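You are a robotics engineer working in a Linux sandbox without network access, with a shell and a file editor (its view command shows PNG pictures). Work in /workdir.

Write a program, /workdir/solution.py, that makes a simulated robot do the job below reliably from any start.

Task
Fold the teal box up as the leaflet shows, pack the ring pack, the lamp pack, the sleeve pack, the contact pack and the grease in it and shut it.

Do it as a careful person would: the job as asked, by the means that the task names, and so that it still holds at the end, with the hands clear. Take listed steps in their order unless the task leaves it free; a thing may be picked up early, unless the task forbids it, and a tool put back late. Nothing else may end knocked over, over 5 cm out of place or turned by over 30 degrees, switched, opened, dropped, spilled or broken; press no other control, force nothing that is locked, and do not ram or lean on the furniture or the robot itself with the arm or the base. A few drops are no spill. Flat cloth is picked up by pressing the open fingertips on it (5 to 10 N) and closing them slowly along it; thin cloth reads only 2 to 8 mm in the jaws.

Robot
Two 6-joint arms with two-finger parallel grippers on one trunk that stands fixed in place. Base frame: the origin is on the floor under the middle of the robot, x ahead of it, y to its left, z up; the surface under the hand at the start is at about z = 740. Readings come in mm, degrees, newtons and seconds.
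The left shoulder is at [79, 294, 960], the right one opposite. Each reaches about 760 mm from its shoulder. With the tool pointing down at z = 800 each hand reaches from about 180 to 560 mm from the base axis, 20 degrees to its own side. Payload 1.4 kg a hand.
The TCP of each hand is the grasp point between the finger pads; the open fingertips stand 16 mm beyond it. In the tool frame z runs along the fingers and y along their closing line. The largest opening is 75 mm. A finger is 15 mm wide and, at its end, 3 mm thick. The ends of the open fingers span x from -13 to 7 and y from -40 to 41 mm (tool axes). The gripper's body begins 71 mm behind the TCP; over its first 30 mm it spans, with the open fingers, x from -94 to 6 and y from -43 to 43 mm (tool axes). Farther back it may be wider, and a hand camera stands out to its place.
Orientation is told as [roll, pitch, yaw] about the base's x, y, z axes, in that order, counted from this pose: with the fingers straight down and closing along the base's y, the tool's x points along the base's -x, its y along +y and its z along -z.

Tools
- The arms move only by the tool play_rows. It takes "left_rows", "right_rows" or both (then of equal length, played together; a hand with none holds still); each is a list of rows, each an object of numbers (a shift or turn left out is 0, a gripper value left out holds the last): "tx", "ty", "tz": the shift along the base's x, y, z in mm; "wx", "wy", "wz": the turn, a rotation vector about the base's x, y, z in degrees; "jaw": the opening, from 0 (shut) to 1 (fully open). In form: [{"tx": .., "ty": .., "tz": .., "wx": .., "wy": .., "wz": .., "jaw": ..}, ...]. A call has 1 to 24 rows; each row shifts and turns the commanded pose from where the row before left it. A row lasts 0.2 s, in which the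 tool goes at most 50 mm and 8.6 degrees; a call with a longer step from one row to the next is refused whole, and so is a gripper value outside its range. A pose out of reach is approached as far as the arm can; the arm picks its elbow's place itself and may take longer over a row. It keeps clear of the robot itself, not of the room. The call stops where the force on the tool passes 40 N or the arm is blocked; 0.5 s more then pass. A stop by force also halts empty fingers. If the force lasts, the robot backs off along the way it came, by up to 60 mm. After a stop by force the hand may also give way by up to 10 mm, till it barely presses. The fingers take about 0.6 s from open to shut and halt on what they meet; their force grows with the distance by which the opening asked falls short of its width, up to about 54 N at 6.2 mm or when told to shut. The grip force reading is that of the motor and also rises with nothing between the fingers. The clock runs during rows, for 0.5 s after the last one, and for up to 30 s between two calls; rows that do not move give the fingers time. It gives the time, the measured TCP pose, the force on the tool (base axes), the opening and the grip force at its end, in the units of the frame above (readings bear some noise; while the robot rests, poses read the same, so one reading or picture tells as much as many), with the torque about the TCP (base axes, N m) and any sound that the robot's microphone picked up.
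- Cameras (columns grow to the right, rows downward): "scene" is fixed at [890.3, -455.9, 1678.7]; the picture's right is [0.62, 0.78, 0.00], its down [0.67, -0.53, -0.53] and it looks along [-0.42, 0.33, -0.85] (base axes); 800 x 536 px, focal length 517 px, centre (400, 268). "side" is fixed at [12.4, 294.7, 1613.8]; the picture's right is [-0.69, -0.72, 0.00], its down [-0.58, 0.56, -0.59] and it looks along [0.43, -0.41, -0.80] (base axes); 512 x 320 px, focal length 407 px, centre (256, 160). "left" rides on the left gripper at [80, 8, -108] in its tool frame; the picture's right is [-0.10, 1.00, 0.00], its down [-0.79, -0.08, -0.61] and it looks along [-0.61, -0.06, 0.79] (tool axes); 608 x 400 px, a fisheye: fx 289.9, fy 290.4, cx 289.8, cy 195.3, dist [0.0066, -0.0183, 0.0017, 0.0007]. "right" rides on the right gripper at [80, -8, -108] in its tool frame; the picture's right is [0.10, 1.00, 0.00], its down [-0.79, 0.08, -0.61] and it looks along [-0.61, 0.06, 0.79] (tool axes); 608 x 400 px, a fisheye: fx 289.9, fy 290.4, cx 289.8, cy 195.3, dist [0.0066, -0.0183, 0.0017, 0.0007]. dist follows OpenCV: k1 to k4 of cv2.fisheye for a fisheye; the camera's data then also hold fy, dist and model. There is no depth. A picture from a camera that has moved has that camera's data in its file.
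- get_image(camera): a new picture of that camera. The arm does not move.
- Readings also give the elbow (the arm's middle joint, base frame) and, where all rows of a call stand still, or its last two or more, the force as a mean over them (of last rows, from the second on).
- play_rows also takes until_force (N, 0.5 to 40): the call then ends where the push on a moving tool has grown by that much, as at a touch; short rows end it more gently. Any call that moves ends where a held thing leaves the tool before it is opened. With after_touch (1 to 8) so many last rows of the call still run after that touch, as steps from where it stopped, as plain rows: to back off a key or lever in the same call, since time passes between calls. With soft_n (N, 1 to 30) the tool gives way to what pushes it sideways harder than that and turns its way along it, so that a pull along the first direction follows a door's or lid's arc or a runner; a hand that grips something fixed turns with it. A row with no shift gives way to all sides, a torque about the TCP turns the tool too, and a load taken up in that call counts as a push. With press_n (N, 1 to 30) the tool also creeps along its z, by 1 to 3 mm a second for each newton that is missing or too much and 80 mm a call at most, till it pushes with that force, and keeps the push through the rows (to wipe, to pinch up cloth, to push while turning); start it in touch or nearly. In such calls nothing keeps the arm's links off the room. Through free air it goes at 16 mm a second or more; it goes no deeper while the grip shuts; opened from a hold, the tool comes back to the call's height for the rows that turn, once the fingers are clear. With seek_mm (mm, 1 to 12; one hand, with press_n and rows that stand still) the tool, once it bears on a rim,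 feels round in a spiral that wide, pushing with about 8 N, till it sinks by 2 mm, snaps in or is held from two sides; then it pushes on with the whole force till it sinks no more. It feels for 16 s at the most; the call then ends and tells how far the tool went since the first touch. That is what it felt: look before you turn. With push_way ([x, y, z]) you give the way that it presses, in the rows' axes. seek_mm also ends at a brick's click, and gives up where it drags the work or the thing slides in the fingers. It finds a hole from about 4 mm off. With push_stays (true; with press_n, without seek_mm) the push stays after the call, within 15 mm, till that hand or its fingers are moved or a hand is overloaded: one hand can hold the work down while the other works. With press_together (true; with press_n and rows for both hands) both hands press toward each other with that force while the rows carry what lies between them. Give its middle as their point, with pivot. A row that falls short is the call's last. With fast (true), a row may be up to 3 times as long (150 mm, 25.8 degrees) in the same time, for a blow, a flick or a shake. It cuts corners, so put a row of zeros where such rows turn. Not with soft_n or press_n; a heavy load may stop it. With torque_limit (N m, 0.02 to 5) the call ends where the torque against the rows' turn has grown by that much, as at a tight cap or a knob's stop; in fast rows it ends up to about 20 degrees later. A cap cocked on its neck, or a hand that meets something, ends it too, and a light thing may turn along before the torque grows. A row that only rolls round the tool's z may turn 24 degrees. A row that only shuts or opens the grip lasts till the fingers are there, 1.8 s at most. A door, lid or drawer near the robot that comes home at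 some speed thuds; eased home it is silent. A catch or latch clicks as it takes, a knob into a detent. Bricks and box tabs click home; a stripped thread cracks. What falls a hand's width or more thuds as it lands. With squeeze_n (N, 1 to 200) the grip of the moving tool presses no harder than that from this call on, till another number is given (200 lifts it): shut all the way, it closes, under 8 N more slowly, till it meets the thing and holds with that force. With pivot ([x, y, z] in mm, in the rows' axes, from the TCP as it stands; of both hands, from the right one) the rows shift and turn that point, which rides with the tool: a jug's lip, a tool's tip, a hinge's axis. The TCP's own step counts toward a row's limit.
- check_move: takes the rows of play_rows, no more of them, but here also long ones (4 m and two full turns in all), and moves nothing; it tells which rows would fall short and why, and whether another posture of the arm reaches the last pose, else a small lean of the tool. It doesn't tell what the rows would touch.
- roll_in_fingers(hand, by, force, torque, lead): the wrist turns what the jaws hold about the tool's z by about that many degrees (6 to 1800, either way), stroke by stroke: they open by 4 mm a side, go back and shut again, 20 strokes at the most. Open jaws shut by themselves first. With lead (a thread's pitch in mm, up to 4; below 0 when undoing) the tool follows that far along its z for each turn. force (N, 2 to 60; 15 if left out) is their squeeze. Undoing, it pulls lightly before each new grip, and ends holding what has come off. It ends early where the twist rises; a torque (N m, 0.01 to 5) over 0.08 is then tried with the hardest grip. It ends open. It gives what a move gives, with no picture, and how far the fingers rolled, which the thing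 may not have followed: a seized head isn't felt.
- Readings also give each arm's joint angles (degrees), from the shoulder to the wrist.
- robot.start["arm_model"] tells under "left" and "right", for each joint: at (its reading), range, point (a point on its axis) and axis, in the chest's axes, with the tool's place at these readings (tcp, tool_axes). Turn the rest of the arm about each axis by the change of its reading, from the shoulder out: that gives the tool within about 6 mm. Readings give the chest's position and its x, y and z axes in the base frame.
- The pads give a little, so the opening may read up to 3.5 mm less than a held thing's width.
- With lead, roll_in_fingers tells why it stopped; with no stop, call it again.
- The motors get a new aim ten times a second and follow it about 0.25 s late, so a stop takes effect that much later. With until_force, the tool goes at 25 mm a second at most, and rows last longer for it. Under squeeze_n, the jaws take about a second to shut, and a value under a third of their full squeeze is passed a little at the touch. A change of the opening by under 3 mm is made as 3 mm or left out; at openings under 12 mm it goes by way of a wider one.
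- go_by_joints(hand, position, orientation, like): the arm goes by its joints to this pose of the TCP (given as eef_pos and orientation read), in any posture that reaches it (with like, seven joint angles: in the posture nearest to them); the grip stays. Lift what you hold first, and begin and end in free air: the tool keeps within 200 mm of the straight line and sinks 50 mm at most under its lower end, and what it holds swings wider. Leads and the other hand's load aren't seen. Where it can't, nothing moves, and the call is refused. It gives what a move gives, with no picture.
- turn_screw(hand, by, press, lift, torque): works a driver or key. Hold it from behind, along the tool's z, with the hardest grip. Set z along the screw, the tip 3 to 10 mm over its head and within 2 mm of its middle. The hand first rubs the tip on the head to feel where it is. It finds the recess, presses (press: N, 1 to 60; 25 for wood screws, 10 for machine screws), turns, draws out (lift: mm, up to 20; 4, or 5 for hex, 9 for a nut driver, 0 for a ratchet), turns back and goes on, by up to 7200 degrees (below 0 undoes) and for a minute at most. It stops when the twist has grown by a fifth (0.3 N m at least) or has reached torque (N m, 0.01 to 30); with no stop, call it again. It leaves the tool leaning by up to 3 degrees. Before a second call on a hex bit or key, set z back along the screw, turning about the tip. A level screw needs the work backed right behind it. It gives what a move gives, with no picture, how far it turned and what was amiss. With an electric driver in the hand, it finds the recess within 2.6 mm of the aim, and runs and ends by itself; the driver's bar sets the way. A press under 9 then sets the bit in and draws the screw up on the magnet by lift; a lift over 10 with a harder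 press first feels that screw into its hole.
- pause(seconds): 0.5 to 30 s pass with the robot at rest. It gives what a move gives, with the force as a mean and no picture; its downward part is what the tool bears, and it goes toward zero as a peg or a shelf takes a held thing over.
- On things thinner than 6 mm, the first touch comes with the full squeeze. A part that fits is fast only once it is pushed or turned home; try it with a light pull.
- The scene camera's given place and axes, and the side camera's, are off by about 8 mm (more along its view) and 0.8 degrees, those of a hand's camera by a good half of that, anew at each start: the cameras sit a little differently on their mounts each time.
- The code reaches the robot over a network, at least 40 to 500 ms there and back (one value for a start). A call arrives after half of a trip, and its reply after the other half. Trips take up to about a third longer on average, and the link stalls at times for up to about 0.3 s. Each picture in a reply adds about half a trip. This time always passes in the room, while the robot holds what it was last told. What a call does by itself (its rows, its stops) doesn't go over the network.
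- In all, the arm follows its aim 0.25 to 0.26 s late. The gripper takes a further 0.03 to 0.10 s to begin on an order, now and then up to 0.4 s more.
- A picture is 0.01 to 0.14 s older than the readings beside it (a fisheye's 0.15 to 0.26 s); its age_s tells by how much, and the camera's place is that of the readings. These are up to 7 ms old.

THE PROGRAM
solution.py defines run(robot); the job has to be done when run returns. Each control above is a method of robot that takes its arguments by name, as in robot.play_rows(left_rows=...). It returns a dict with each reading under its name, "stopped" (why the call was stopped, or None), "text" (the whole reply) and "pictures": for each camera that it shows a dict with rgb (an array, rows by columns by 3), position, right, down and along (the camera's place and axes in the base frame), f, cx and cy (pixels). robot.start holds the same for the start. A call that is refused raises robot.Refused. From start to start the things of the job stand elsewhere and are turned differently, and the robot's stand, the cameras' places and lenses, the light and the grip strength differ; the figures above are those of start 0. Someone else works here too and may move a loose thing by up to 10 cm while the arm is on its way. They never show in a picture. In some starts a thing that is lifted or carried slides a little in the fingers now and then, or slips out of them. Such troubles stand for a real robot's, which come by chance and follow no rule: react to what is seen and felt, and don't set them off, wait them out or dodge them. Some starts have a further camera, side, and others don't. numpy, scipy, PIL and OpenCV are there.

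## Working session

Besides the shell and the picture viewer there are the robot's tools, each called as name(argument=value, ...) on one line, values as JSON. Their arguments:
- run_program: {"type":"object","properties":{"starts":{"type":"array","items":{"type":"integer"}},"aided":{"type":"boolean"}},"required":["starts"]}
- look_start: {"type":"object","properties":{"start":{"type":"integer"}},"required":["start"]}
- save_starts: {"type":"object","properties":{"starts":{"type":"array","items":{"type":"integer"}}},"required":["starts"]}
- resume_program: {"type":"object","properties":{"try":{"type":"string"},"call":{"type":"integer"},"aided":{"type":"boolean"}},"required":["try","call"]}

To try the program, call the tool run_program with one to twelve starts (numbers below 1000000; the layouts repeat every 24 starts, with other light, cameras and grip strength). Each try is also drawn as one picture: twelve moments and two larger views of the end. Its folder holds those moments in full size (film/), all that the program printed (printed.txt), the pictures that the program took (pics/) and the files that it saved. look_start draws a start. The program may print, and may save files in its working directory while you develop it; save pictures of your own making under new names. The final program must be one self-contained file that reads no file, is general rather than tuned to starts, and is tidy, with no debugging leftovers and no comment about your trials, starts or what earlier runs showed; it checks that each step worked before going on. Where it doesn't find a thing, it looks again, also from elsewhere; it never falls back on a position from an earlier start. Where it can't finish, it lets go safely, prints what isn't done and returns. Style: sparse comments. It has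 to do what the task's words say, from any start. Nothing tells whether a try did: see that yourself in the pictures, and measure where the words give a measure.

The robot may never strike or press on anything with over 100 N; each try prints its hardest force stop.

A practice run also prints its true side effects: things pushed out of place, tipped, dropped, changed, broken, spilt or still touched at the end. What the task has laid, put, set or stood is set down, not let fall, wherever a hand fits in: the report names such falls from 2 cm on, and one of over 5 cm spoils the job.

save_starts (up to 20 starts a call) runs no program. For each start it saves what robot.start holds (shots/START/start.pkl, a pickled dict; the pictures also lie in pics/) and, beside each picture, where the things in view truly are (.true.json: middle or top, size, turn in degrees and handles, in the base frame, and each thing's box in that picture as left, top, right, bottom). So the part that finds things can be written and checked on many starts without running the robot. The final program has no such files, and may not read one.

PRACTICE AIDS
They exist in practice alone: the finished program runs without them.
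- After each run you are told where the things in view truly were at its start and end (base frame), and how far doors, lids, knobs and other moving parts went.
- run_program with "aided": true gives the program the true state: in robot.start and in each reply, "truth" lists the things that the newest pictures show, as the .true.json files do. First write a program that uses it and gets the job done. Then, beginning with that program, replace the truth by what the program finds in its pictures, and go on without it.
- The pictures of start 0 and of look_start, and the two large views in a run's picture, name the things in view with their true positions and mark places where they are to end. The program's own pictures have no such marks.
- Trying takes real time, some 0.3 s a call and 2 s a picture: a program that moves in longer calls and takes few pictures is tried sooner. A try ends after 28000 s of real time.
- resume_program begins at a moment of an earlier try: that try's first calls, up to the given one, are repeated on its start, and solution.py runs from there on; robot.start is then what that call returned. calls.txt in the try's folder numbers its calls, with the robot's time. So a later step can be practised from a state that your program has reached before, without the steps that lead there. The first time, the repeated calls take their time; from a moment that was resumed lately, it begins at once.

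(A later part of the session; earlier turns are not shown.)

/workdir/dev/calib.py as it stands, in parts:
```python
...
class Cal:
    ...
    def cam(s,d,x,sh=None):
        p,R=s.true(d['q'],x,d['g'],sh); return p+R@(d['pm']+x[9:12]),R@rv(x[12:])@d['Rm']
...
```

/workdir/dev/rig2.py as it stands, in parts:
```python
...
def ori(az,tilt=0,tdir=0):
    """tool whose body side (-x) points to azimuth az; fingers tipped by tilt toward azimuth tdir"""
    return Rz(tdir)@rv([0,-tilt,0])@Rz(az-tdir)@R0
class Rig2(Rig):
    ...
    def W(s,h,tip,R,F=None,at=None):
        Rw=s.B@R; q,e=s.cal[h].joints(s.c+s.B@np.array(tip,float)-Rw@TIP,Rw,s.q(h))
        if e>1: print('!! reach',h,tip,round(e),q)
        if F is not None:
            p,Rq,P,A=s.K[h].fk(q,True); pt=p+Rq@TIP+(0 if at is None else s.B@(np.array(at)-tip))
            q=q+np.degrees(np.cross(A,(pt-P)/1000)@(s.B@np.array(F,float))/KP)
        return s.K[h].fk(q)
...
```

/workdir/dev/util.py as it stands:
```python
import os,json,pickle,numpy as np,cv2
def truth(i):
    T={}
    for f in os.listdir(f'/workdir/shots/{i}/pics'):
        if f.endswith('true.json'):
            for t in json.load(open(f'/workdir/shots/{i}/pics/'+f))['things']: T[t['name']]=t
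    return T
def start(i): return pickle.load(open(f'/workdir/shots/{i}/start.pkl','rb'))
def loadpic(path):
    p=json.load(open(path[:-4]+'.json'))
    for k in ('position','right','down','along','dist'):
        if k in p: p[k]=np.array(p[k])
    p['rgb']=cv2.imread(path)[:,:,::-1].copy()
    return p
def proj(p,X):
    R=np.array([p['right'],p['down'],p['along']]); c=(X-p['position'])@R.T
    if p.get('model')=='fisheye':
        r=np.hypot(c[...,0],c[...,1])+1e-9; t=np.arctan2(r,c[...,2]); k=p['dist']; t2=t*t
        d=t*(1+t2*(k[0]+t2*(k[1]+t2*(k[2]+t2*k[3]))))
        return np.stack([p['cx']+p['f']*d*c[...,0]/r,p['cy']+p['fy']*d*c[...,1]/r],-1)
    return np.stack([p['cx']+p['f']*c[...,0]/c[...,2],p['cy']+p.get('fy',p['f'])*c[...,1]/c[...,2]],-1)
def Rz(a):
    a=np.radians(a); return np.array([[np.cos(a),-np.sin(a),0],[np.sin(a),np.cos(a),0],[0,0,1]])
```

View /workdir/start0/pics/000_scene.png

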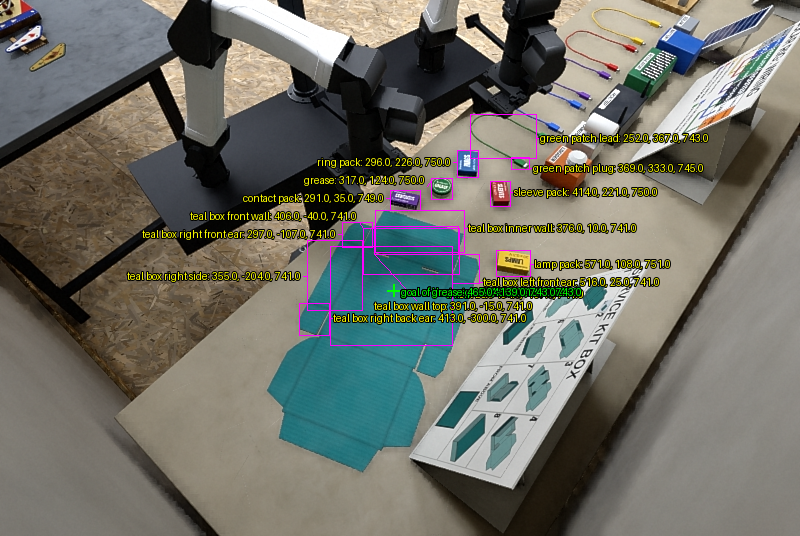

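```bash
cd /workdir; cat runs/013*/solution.py; ls view; cat dev/top.py dev/mont.py; python3 -c "
import sys; sys.path.insert(0,'dev')
from util import *
T=truth(8)
for k,v in T.items(): print(k,{a:b for a,b in v.items() if a not in('name','box')})
"
```

```text
import sys; sys.path.insert(0,'/workdir/dev')
from rig2 import *
def U(az): return np.array([np.cos(np.radians(az)),np.sin(np.radians(az)),0])
Z=np.array([0,0,1.])
def single(g,h,name,hinge,L,az,body,sq,N,angles,d=10,a0=-4):
    g.c,g.B=g.box(); pin=np.array([*hinge,2.])-U(az)*d; th=g.T.get(name,{}).get('now',0); w0=d+L*np.cos(np.radians(th))+2
    def P(a,w,j=None,n=N,z=0): 
        R=ori(body,a,az); u=U(az)*np.cos(np.radians(a))+Z*np.sin(np.radians(a)); return (pin+Z*z+u*w/2,R,w if j is None else j,-Z*n,pin)
    M=lambda tag,Q,**k: g.mv(tag,**{h:Q},**k)
    W=min(w0+14,73)
    M('',[P(0,W,n=0,z=70)]); M('',[P(a0,W,n=0,z=8),P(a0,W)],mm=15)
    j=max(w0-18,0) if th<40 else 0
    M('close',[P(a0,w) for w in np.linspace(W,w0,4)[1:]]+[P(a0,w0,j)]*3,squeeze_n=sq)
    b=a0
    for a in angles: M(f'roll{a}',[P(c,g.last[h+'_opening'],j) for c in np.arange(a,b,-5)[::-1]]); b=a
    w=g.last[h+'_opening']
    M('',[P(b,w+(73-w)*k,n=N/2) for k in (.3,.6,1)]+[P(c,73,n=N/2) for c in np.arange(0,b,8)[::-1]]); M('up',[P(0,73,n=0,z=70)])
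def run(robot):
    g=Rig2(robot)
    try:
        g.calibrate()
        for A in ((8,16),(15,30,45),(20,45),(20,45),(20,45)):
            single(g,'right','teal box lid flap',(0,303),47,90,180,10,22,A)
        g.call('pause','pause',seconds=10)
    finally: g.save()
a.png
b.png
m0.png
m1.png
from util import *; import sys
ims=[]
for st in map(int,sys.argv[1:]):
    s=start(st); S=0.5
    GX,GY=np.meshgrid(np.arange(1100,0,-1/S),np.arange(600,-800,-1/S),indexing='ij')
    X=np.stack([GX,GY,np.full_like(GX,741)],-1); p=s['pictures']['scene']; uv=proj(p,X).astype(np.float32)
    im=cv2.remap(p['rgb'],uv[...,0],uv[...,1],cv2.INTER_LINEAR)
    px=lambda x,y:(int((600-y)*S),int((1100-x)*S))
    for y in (300,-300):
        cv2.circle(im,px(60,y),int(490*S),(255,255,0),1); cv2.circle(im,px(60,y),4,(255,0,0),-1)
    for x in range(0,1100,100):
        for y in range(-800,700,100): cv2.circle(im,px(x,y),1,(255,0,0),-1)
    cv2.putText(im,str(st),(5,20),0,.7,(255,255,0),2); ims.append(im)
cv2.imwrite('/workdir/view/a.png',np.vstack([np.hstack(ims[i:i+2]) for i in range(0,len(ims),2)])[:,:,::-1])
import sys,glob,os
from PIL import Image,ImageDraw
# usage: mont.py out cols width files...
out,cols,w=sys.argv[1],int(sys.argv[2]),int(sys.argv[3]); fs=sys.argv[4:]
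h=int(w*0.665); rows=(len(fs)+cols-1)//cols
M=Image.new('RGB',(cols*w,rows*h))
for k,f in enumerate(fs):
    crop=None
    if '@' in f: f,c=f.split('@'); crop=tuple(map(int,c.split(',')))
    im=Image.open(f).convert('RGB')
    if crop: im=im.crop(crop)
    s=min(w/im.width,h/im.height); im=im.resize((int(im.width*s),int(im.height*s)),Image.LANCZOS)
    ImageDraw.Draw(im).text((3,3),f.split('/')[-3]+' '+os.path.basename(f)[:-4] if f.count('/')>1 else f,fill='yellow',stroke_width=1,stroke_fill='black')
    M.paste(im,((k%cols)*w,(k//cols)*h))
M.save('/workdir/view/'+out+'.png')
teal box {'centre': [505.0, 21.0, 741.0], 'size': [203.0, 173.0, 3.0], 'yaw': 161.0, 'tilt': 0, 'foot_top_z': [740.0, 743.0]}
ring pack {'centre': [612.0, 309.0, 750.0], 'size': [66.0, 48.0, 20.0], 'yaw': -54.0, 'tilt': 0, 'foot_top_z': [740.0, 760.0]}
teal box inside {'top': [505.0, 19.0, 743.0], 'size': [176.0, 136.0], 'yaw': 161.0}
lamp pack {'centre': [536.0, 373.0, 751.0], 'size': [66.0, 40.0, 22.0], 'yaw': -38.0, 'tilt': 0, 'foot_top_z': [740.0, 762.0]}
sleeve pack {'centre': [393.0, 244.0, 750.0], 'size': [60.0, 36.0, 20.0], 'yaw': -137.0, 'tilt': 0, 'foot_top_z': [740.0, 760.0]}
contact pack {'centre': [462.0, 310.0, 749.0], 'size': [64.0, 32.0, 18.0], 'yaw': 155.0, 'tilt': 0, 'foot_top_z': [740.0, 758.0]}
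grease {'centre': [301.0, 219.0, 750.0], 'size': [49.0, 49.0, 21.0], 'yaw': -89.0, 'tilt': 0, 'foot_top_z': [740.0, 761.0]}
teal box right back ear {'centre': [347.0, -43.0, 741.0], 'handles': [[344.0, -66.0, 741.0]], 'moves': 'turns', 'axis': [-0.94, 0.33, 0.0], 'pivot': [356.0, -15.0, 741.0], 'now': 0.0, 'shut_open': [90.0, 0.0]}
teal box right side {'centre': [384.0, 63.0, 741.0], 'moves': 'turns', 'axis': [0.33, 0.94, 0.0], 'pivot': [409.0, 54.0, 741.0], 'now': 0.0, 'shut_open': [90.0, 0.0]}
teal box right lid wing {'centre': [320.0, -152.0, 741.0], 'handles': [[300.0, -159.0, 741.0]], 'moves': 'turns', 'axis': [0.33, 0.94, 0.0], 'pivot': [341.0, -156.0, 741.0], 'now': 0.0, 'shut_open': [90.0, 0.0]}
teal box right front ear {'centre': [422.0, 169.0, 741.0], 'handles': [[433.0, 189.0, 741.0]], 'moves': 'turns', 'axis': [0.94, -0.33, 0.0], 'pivot': [411.0, 142.0, 741.0], 'now': -0.0, 'shut_open': [90.0, 0.0]}
teal box back wall {'centre': [468.0, -86.0, 741.0], 'moves': 'turns', 'axis': [-0.94, 0.33, 0.0], 'pivot': [477.0, -61.0, 741.0], 'now': -0.0, 'shut_open': [90.0, 0.0]}
green patch lead {'centre': [287.0, 473.0, 743.0], 'corners': [[228.0, 495.0, 742.0], [239.0, 428.0, 742.0], [384.0, 435.0, 745.0], [361.0, 547.0, 745.0]], 'top_z': 746.0}
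green patch plug {'centre': [405.0, 439.0, 745.0], 'size': [17.0, 11.0, 47.0], 'yaw': -78.0, 'tilt': 90, 'foot_top_z': [740.0, 751.0]}
teal box lid {'centre': [432.0, -188.0, 741.0], 'moves': 'turns', 'axis': [-0.94, 0.33, 0.0], 'pivot': [459.0, -111.0, 741.0], 'now': 0.0, 'shut_open': [90.0, 0.0]}
teal box front wall {'centre': [543.0, 128.0, 741.0], 'moves': 'turns', 'axis': [0.94, -0.33, 0.0], 'pivot': [534.0, 103.0, 741.0], 'now': -0.0, 'shut_open': [90.0, 0.0]}
```

```bash
cd /workdir; grep -v '^cal' runs/013_start80/out.txt | cut -c1-170; ls pics start0/pics; ls runs/003_start0/pics | head -30
```

```text
#3 close t=12   r[  3.3 330.4  -1.8] e[ 3.3  8.  -1.8] F[ 0  0 20] o50/13 y2 | [0 6 2] 0 t0 
#4 roll8 t=13   r[  4.1 327.2   4. ] e[ 4.1  9.4 -1.5] F[ 0  3 20] o50/10 y-9 | [0 6 2] 0 t0 lid flap=14
#5 roll16 t=14   r[  3.8 325.3   7.2] e[ 3.8  8.5 -1.7] F[ 3  4 21] o49/8 y-17 | [0 6 2] 0 t0 lid flap=22
#7 up t=18   r[  1.9 331.6  69.2] e[ 1.9  2.1 -2.8] F[ 3  1 -2] o73/0 y-0 | [0 6 2] 0 t0 lid flap=5
#10 close t=28   r[  4.  329.6  -1.6] e[ 4.   7.2 -1.5] F[-1  0 20] o49/9 y2 | [-1  5  2] 0 t0 lid flap=5
#11 roll15 t=30   r[  4.1 324.    6.2] e[ 4.1  7.5 -2.1] F[ 0  2 18] o40/0 y-16 | [-1  4  2] 0 t0 lid flap=6
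#12 roll30 t=32   r[  3.8 319.3  10.4] e[ 3.8  8.9 -1.6] F[ 3  4 20] o40/0 y-31 | [-1  4  2] 0 t0 lid flap=6
#13 roll45 t=33   r[  3.5 314.3  13.7] e[ 3.5  7.2 -2.4] F[ 2  6 20] o39/0 y-46 | [-1  4  2] 0 t0 lid flap=6
#15 up t=37   r[  0.6 330.2  69.7] e[ 0.6  0.7 -2.3] F[ 1  0 -3] o73/0 y-0 | [0 3 2] 0 t0 lid flap=6
#18 close t=48   r[  4.6 329.3  -1.8] e[ 4.6  7.  -1.7] F[ 0  1 20] o47/10 y2 | [0 5 2] 0 t0 lid flap=7
#19 roll20 t=50   r[  4.8 324.7   8.4] e[ 4.8  9.4 -1.7] F[ 0  3 20] o44/8 y-21 | [0 5 2] 0 t0 lid flap=33
#20 roll45 t=52   r[  4.5 317.4  14.8] e[ 4.5  8.8 -2.8] F[ 3  5 21] o41/9 y-46 | [0 5 2] 0 t0 lid flap=57
#22 up t=56   r[ -2.  329.8  72.1] e[-2.   0.3  0.1] F[ 0  0 -3] o73/0 y-1 | [0 5 2] 0 t0 lid flap=22
#25 close t=66   r[  3.4 328.1  -1.8] e[ 3.4  7.3 -1.8] F[ 0  1 21] o44/8 y2 | [-1  5  2] -1 t0 lid flap=22
#26 roll20 t=68   r[  3.4 322.8   7.5] e[ 3.4  8.9 -2.1] F[ 1  3 20] o39/10 y-21 | [0 4 2] 0 t0 lid flap=48
#27 roll45 t=70   r[  3.4 315.   13.4] e[ 3.4  8.  -2.5] F[ 4  7 21] o38/3 y-46 | [0 4 2] 0 t0 lid flap=74
#29 up t=73   r[  1.4 331.7  68.3] e[ 1.4  2.2 -3.7] F[ 0  0 -2] o73/0 y-0 | [0 4 2] 0 t0 lid flap=33
#32 close t=81   r[  4.  322.   -1.4] e[ 4.   3.3 -1.6] F[-1 -1 19] o34/5 y3 | [-1  5  2] -1 t0 lid flap=45
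#33 roll20 t=83   r[  4.6 315.5   6.1] e[ 4.6  6.6 -1.7] F[ 1  4 19] o33/0 y-20 | [-1  5  2] -1 t0 lid flap=70
#34 roll45 t=85   r[  4.2 308.8  11. ] e[ 4.2  4.3 -2.5] F[ 2  5 20] o32/0 y-45 | [-1  5  2] -1 t0 lid flap=93
#36 up t=89   r[  0.1 331.5  70.5] e[ 0.1  2.  -1.5] F[ 3  1 -2] o73/0 y-0 | [0 4 2] 0 t0 lid flap=46
#37 pause t=100   | [0 4 2] 0 t0 lid flap=46
pics:

start0/pics:
000_left.json
000_left.png
000_right.json
000_right.png
000_scene.json
000_scene.png
000_side.json
000_side.png
000_left.json
000_left.png
000_right.json
000_right.png
000_scene.json
000_scene.png
000_side.json
000_side.png
005_right.json
005_right.png
```

```bash
cd /workdir/dev; python3 - <<'E'
from util import *
import sys
ims=[]
for st in range(24):
    s=start(st); S=0.3
    GX,GY=np.meshgrid(np.arange(900,150,-1/S),np.arange(550,-750,-1/S),indexing='ij')
    X=np.stack([GX,GY,np.full_like(GX,741)],-1); p=s['pictures']['scene']; uv=proj(p,X).astype(np.float32)
    im=cv2.remap(p['rgb'],uv[...,0],uv[...,1],cv2.INTER_AREA)
    px=lambda x,y:(int((550-y)*S),int((900-x)*S))
    for y in (300,-300): cv2.circle(im,px(60,y),int(490*S),(255,255,0),1)
    cv2.circle(im,px(400,0),2,(255,0,0),-1)
    cv2.putText(im,str(st),(5,20),0,.6,(255,255,0),2); ims.append(im)
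cv2.imwrite('/workdir/view/a.png',np.vstack([np.hstack(ims[i:i+4]) for i in range(0,len(ims),4)])[:,:,::-1])
E
```

```text
(no output)
```

View /workdir/view/a.png

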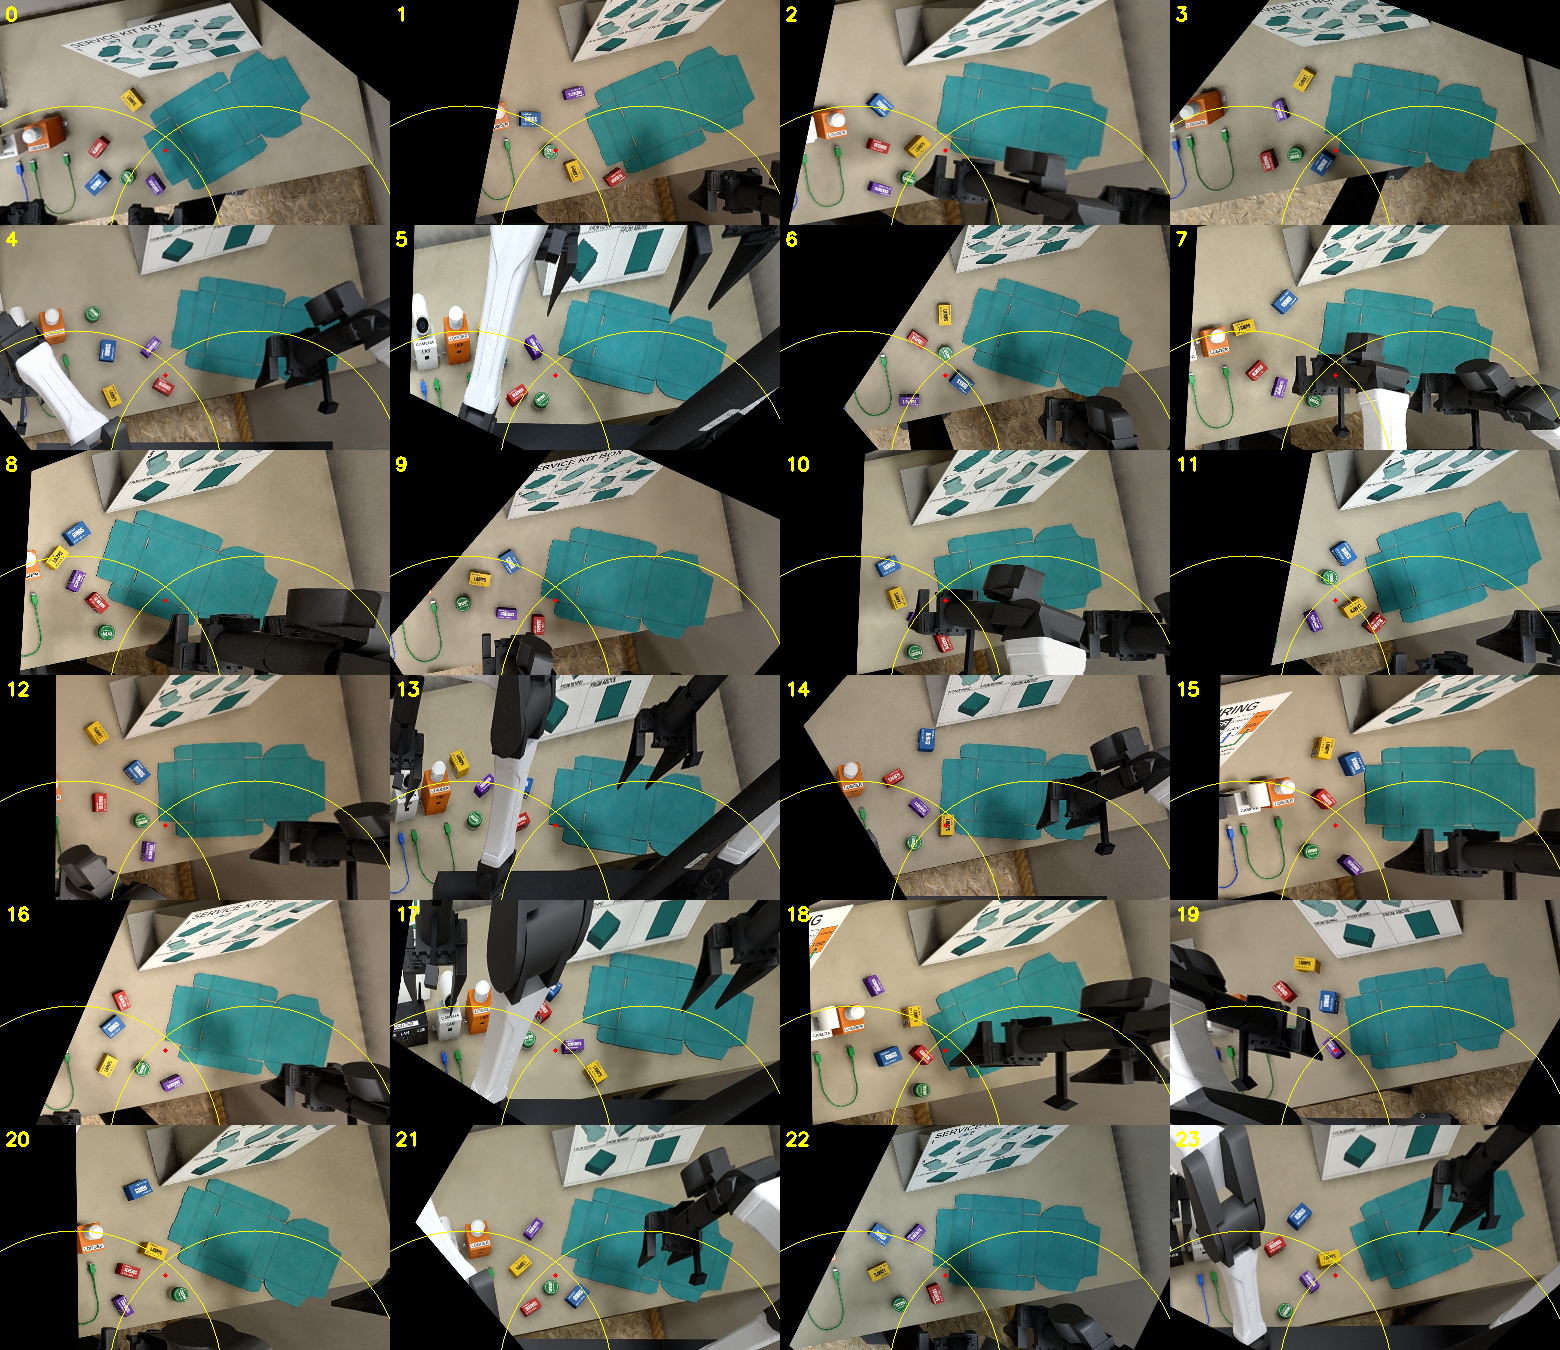

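```bash
cd /workdir/dev
python3 - <<'E'
from util import *; from kin import *
np.set_printoptions(precision=2,suppress=True,linewidth=200)
for h,m in start(0)['arm_model'].items():
    k=Kin(m); p,R,P,A=k.fk(np.array([0,0,90,0,90,0.]),True); print(h,p,R,P,A,k.lim,sep='\n')
print(start(0).keys())
E
python3 mont.py a 2 700 ../shots/5/pics/000_scene.png ../shots/17/pics/000_scene.png
```

```text
left
[ 565.31  300.01 1240.06]
[[-0. -0.  1.]
 [-0.  1.  0.]
 [-1. -0. -0.]]
[[  60.    300.    919.1 ]
 [  80.    299.94  960.  ]
 [  80.05  299.99 1223.99]
 [ 325.02  299.93 1284.03]
 [ 399.06  299.94 1323.51]
 [ 434.33  299.99 1284.04]]
[[ 0.  0. -1.]
 [ 0.  1.  0.]
 [ 0.  1.  0.]
 [ 0.  1.  0.]
 [ 0. -0.  1.]
 [-1.  0.  0.]]
[[-148.  173.]
 [ -88.  118.]
 [   2.  175.]
 [ -88.   88.]
 [   2.  178.]
 [-118.  118.]]
right
[ 565.25 -299.97 1239.92]
[[-0. -0.  1.]
 [-0.  1.  0.]
 [-1. -0. -0.]]
[[  60.   -300.    919.1 ]
 [  79.97 -299.95  960.  ]
 [  80.02 -300.03 1224.  ]
 [ 325.04 -299.96 1283.94]
 [ 399.   -299.98 1323.38]
 [ 434.34 -300.01 1283.9 ]]
[[ 0.  0.  1.]
 [-0.  1.  0.]
 [-0.  1.  0.]
 [-0.  1. -0.]
 [-0. -0. -1.]
 [ 1.  0. -0.]]
[[-148.  173.]
 [ -88.  118.]
 [   2.  175.]
 [ -88.   88.]
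 [   2.  178.]
 [-118.  118.]]
dict_keys(['stopped', 'text', 'time', 'left_eef_pos', 'left_orientation', 'left_ft_force', 'left_ft_torque', 'left_opening', 'left_finger_force', 'left_joint angles', 'left_elbow', 'right_eef_pos', 'right_orientation', 'right_ft_force', 'right_ft_torque', 'right_opening', 'right_finger_force', 'right_joint angles', 'right_elbow', 'chest position', 'chest axes', 'pictures', 'arm_model'])
```

View /workdir/view/a.png

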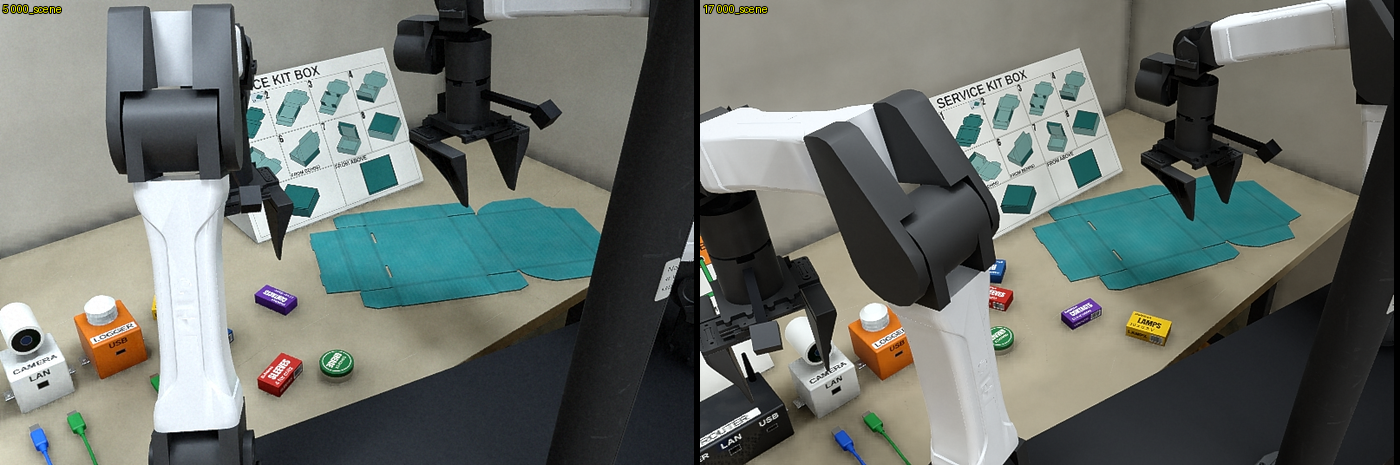

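```bash
cd /workdir/dev; cat > aik.py <<'E'
from util import *; from kin import *
from rig2 import ori
SH={'left':np.array([60,300,960.]),'right':np.array([60,-300,960.])}
def aik(h,p,R):
    """joint angles, distance shoulder->j4 point"""
    z=R[:,2]; x=R[:,0]; W=p-166.3*z-44*x-SH[h]; a=np.arctan2(W[1],W[0]); er=np.array([np.cos(a),np.sin(a),0]); n=np.array([-er[1],er[0],0]); ez=np.array([0,0,1.])
    pit=np.arctan2(-z[2],z@er); u=er*np.cos(pit)-ez*np.sin(pit); w=er*np.sin(pit)+ez*np.cos(pit)
    J=W-74*u; r=J@er-20; d=np.hypot(r,J[2]); A,B=264,252.2
    dd=min(d,A+B-1e-3); e=np.arccos((A*A+B*B-dd*dd)/(2*A*B)); s=np.arccos((A*A+dd*dd-B*B)/(2*A*dd))
    q2=90-np.degrees(np.arctan2(J[2],r)+s); q3=90+(103.76-np.degrees(e)); q4=np.degrees(pit)-q2-(q3-90)
    sg=1 if h=='right' else -1
    q5=90-sg*np.degrees(np.arcsin(z@n)); q6=sg*np.degrees(np.arctan2(x@np.cross(z,-w),-x@w))
    return np.array([sg*np.degrees(a),q2,q3,q4,q5,q6]),d
def margin(h,p,R):
    q,d=aik(h,p,R); W=p-166.3*R[:,2]-44*R[:,0]; cam=p+R@[80,0,-108]
    return min((508-d)/2,88-abs(q[3]),q[4]-15,165-q[4],118-abs(q[5]),150-q[2],(cam[0]-150)/3,(W[0]-170)/3),q,d
if __name__=='__main__':
    np.set_printoptions(precision=1,suppress=True,linewidth=200)
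    for h,m in start(0)['arm_model'].items():
        k=Kin(m)
        for q in ([10,40,80,50,70,30],[-30,60,60,20,120,-80]): print(q,aik(h,*k.fk(np.array(q,float))))
    for r in range(250,660,50):
        print(r,[ (t,round(margin('right',np.array([60+r,-300,756.]),ori(0,t,0))[0])) for t in (-20,-10,0,10,20,30,45)],aik('right',np.array([60+r,-300,756.]),ori(0,0,0)))
E
python3 aik.py
```

```text
[10, 40, 80, 50, 70, 30] (array([10., 40., 80., 50., 70., 30.]), np.float64(432.4676577060651))
[-30, 60, 60, 20, 120, -80] (array([-30.,  60.,  60.,  20., 120., -80.]), np.float64(474.8320954925297))
[10, 40, 80, 50, 70, 30] (array([10., 40., 80., 50., 70., 30.]), np.float64(432.40447668655133))
[-30, 60, 60, 20, 120, -80] (array([-30. ,  60. ,  60.1,  20. , 120. , -80. ]), np.float64(474.6654060078036))
250 [(-20, 39), (-10, 32), (0, 21), (10, 10), (20, 0), (30, -10), (45, -24)] (array([  0. ,  26.9, 129.1,  24.1,  90. ,   0. ]), np.float64(276.3940845966136))
300 [(-20, 30), (-10, 44), (0, 35), (10, 23), (20, 12), (30, 2), (45, -12)] (array([  0. ,  34.4, 115.5,  30.2,  90. ,   0. ]), np.float64(326.0271307728852))
350 [(-20, 20), (-10, 36), (0, 50), (10, 37), (20, 25), (30, 14), (45, 0)] (array([  0. ,  42.4, 100.4,  37.2,  90. ,   0. ]), np.float64(375.7574882820035))
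400 [(-20, 2), (-10, 21), (0, 41), (10, 52), (20, 39), (30, 27), (45, 12)] (array([ 0. , 51.5, 82.7, 45.8, 90. ,  0. ]), np.float64(425.55104276690474))
450 [(-20, -23), (-10, -4), (0, 16), (10, 37), (20, 55), (30, 41), (45, 25)] (array([ 0. , 63.2, 59.6, 57.1, 90. ,  0. ]), np.float64(475.3879363214847))
500 [(-20, -48), (-10, -29), (0, -9), (10, 12), (20, 34), (30, 55), (45, 39)] (array([ 0. , 85.9, 14. , 80.1, 90. ,  0. ]), np.float64(525.2558329043096))
550 [(-20, -73), (-10, -54), (0, -34), (10, -13), (20, 9), (30, 30), (45, 55)] (array([ 0. , 86.3, 14. , 79.7, 90. ,  0. ]), np.float64(575.1466682508036))
600 [(-20, -98), (-10, -79), (0, -59), (10, -37), (20, -16), (30, 5), (45, 33)] (array([ 0. , 86.6, 14. , 79.5, 90. ,  0. ]), np.float64(625.0549495844346))
650 [(-20, -123), (-10, -104), (0, -83), (10, -62), (20, -41), (30, -20), (45, 8)] (array([ 0. , 86.8, 14. , 79.2, 90. ,  0. ]), np.float64(674.9768070089519))
```

```bash
cd /workdir/dev; python3 - <<'E'
from aik import *
np.set_printoptions(precision=1,suppress=True,linewidth=200)
for st in range(0,24,3):
    s=start(st); 
    e=[aik(h,np.array(s[h+'_eef_pos']),rpy(s[h+'_orientation']))[0]-np.array(s[h+'_joint angles'])[IDX] for h in SH]
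    print(st,s['chest position'],s['chest axes'][0],e,s['left_eef_pos'],s['right_eef_pos'],list(s['pictures']))
print([ (truth(i)['teal box']['foot_top_z'][0]) for i in range(24)])
E
```

```text
0 [0.1, 0.0, 959.9] [1.0, -0.0002, 0.0] [array([-0. ,  0. , -0.1, -0. , -0.1, -0. ]), array([ 0. ,  0. , -0.1,  0. ,  0.1,  0. ])] [339.8, 207.3, 980.2] [316.7, -108.9, 951.4] ['scene', 'right', 'left', 'side']
3 [-0.1, -0.2, 960.1] [1.0, -0.0002, 0.0] [array([-0. ,  0.1, -0. ,  0. ,  0. , -0. ]), array([ 0., -0., -0.,  0.,  0.,  0.])] [303.2, 140.4, 1001.7] [258.2, -86.9, 1019.4] ['scene', 'right', 'left', 'side']
6 [0.0, -0.2, 959.9] [1.0, -0.0002, 0.0] [array([-0. ,  0. , -0.1, -0. , -0. , -0. ]), array([ 0. ,  0. ,  0. , -0. ,  0.1,  0. ])] [265.0, 64.8, 1010.5] [350.8, -254.7, 951.6] ['scene', 'right', 'left', 'side']
9 [0.2, -0.2, 960.0] [1.0, -0.0002, 0.0] [array([-0. , -0. ,  0. , -0.1,  0. , -0. ]), array([-0. , -0. ,  0. ,  0. ,  0.1,  0.1])] [324.7, 227.8, 951.7] [265.3, -61.0, 1009.6] ['scene', 'right', 'left', 'side']
12 [-0.0, -0.1, 960.0] [1.0, 0.0, 0.0] [array([-0. ,  0. ,  0. ,  0. ,  0. ,  0.1]), array([-0.1, -0.1,  0.1, -0.1, -0. ,  0.1])] [251.5, 474.8, 992.6] [323.8, -79.4, 951.4] ['scene', 'right', 'left', 'side']
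15 [0.1, 0.1, 959.9] [1.0, -0.0002, 0.0] [array([-0. ,  0.1, -0.2,  0. , -0.1, -0. ]), array([ 0. , -0.1,  0. , -0. , -0. ,  0. ])] [316.4, 111.8, 951.8] [359.8, -162.4, 951.2] ['scene', 'right', 'left', 'side']
18 [0.1, 0.1, 960.0] [1.0, -0.0002, 0.0] [array([-0., -0., -0.,  0.,  0., -0.]), array([-0. , -0.1,  0.1, -0. , -0.1, -0. ])] [355.1, 179.1, 951.1] [322.0, -91.3, 971.1] ['scene', 'right', 'left', 'side']
21 [-0.1, 0.1, 960.0] [1.0, -0.0002, 0.0] [array([ 0. ,  0. ,  0.1, -0.1, -0. ,  0. ]), array([-0.1,  0. ,  0.1, -0.1,  0. , -0.1])] [279.7, 440.7, 1010.0] [344.0, -189.1, 951.8] ['scene', 'right', 'left', 'side']
[740.0, 740.0, 740.0, 740.0, 740.0, 740.0, 740.0, 740.0, 740.0, 740.0, 740.0, 740.0, 740.0, 740.0, 740.0, 740.0, 740.0, 740.0, 740.0, 740.0, 740.0, 740.0, 740.0, 740.0]
```

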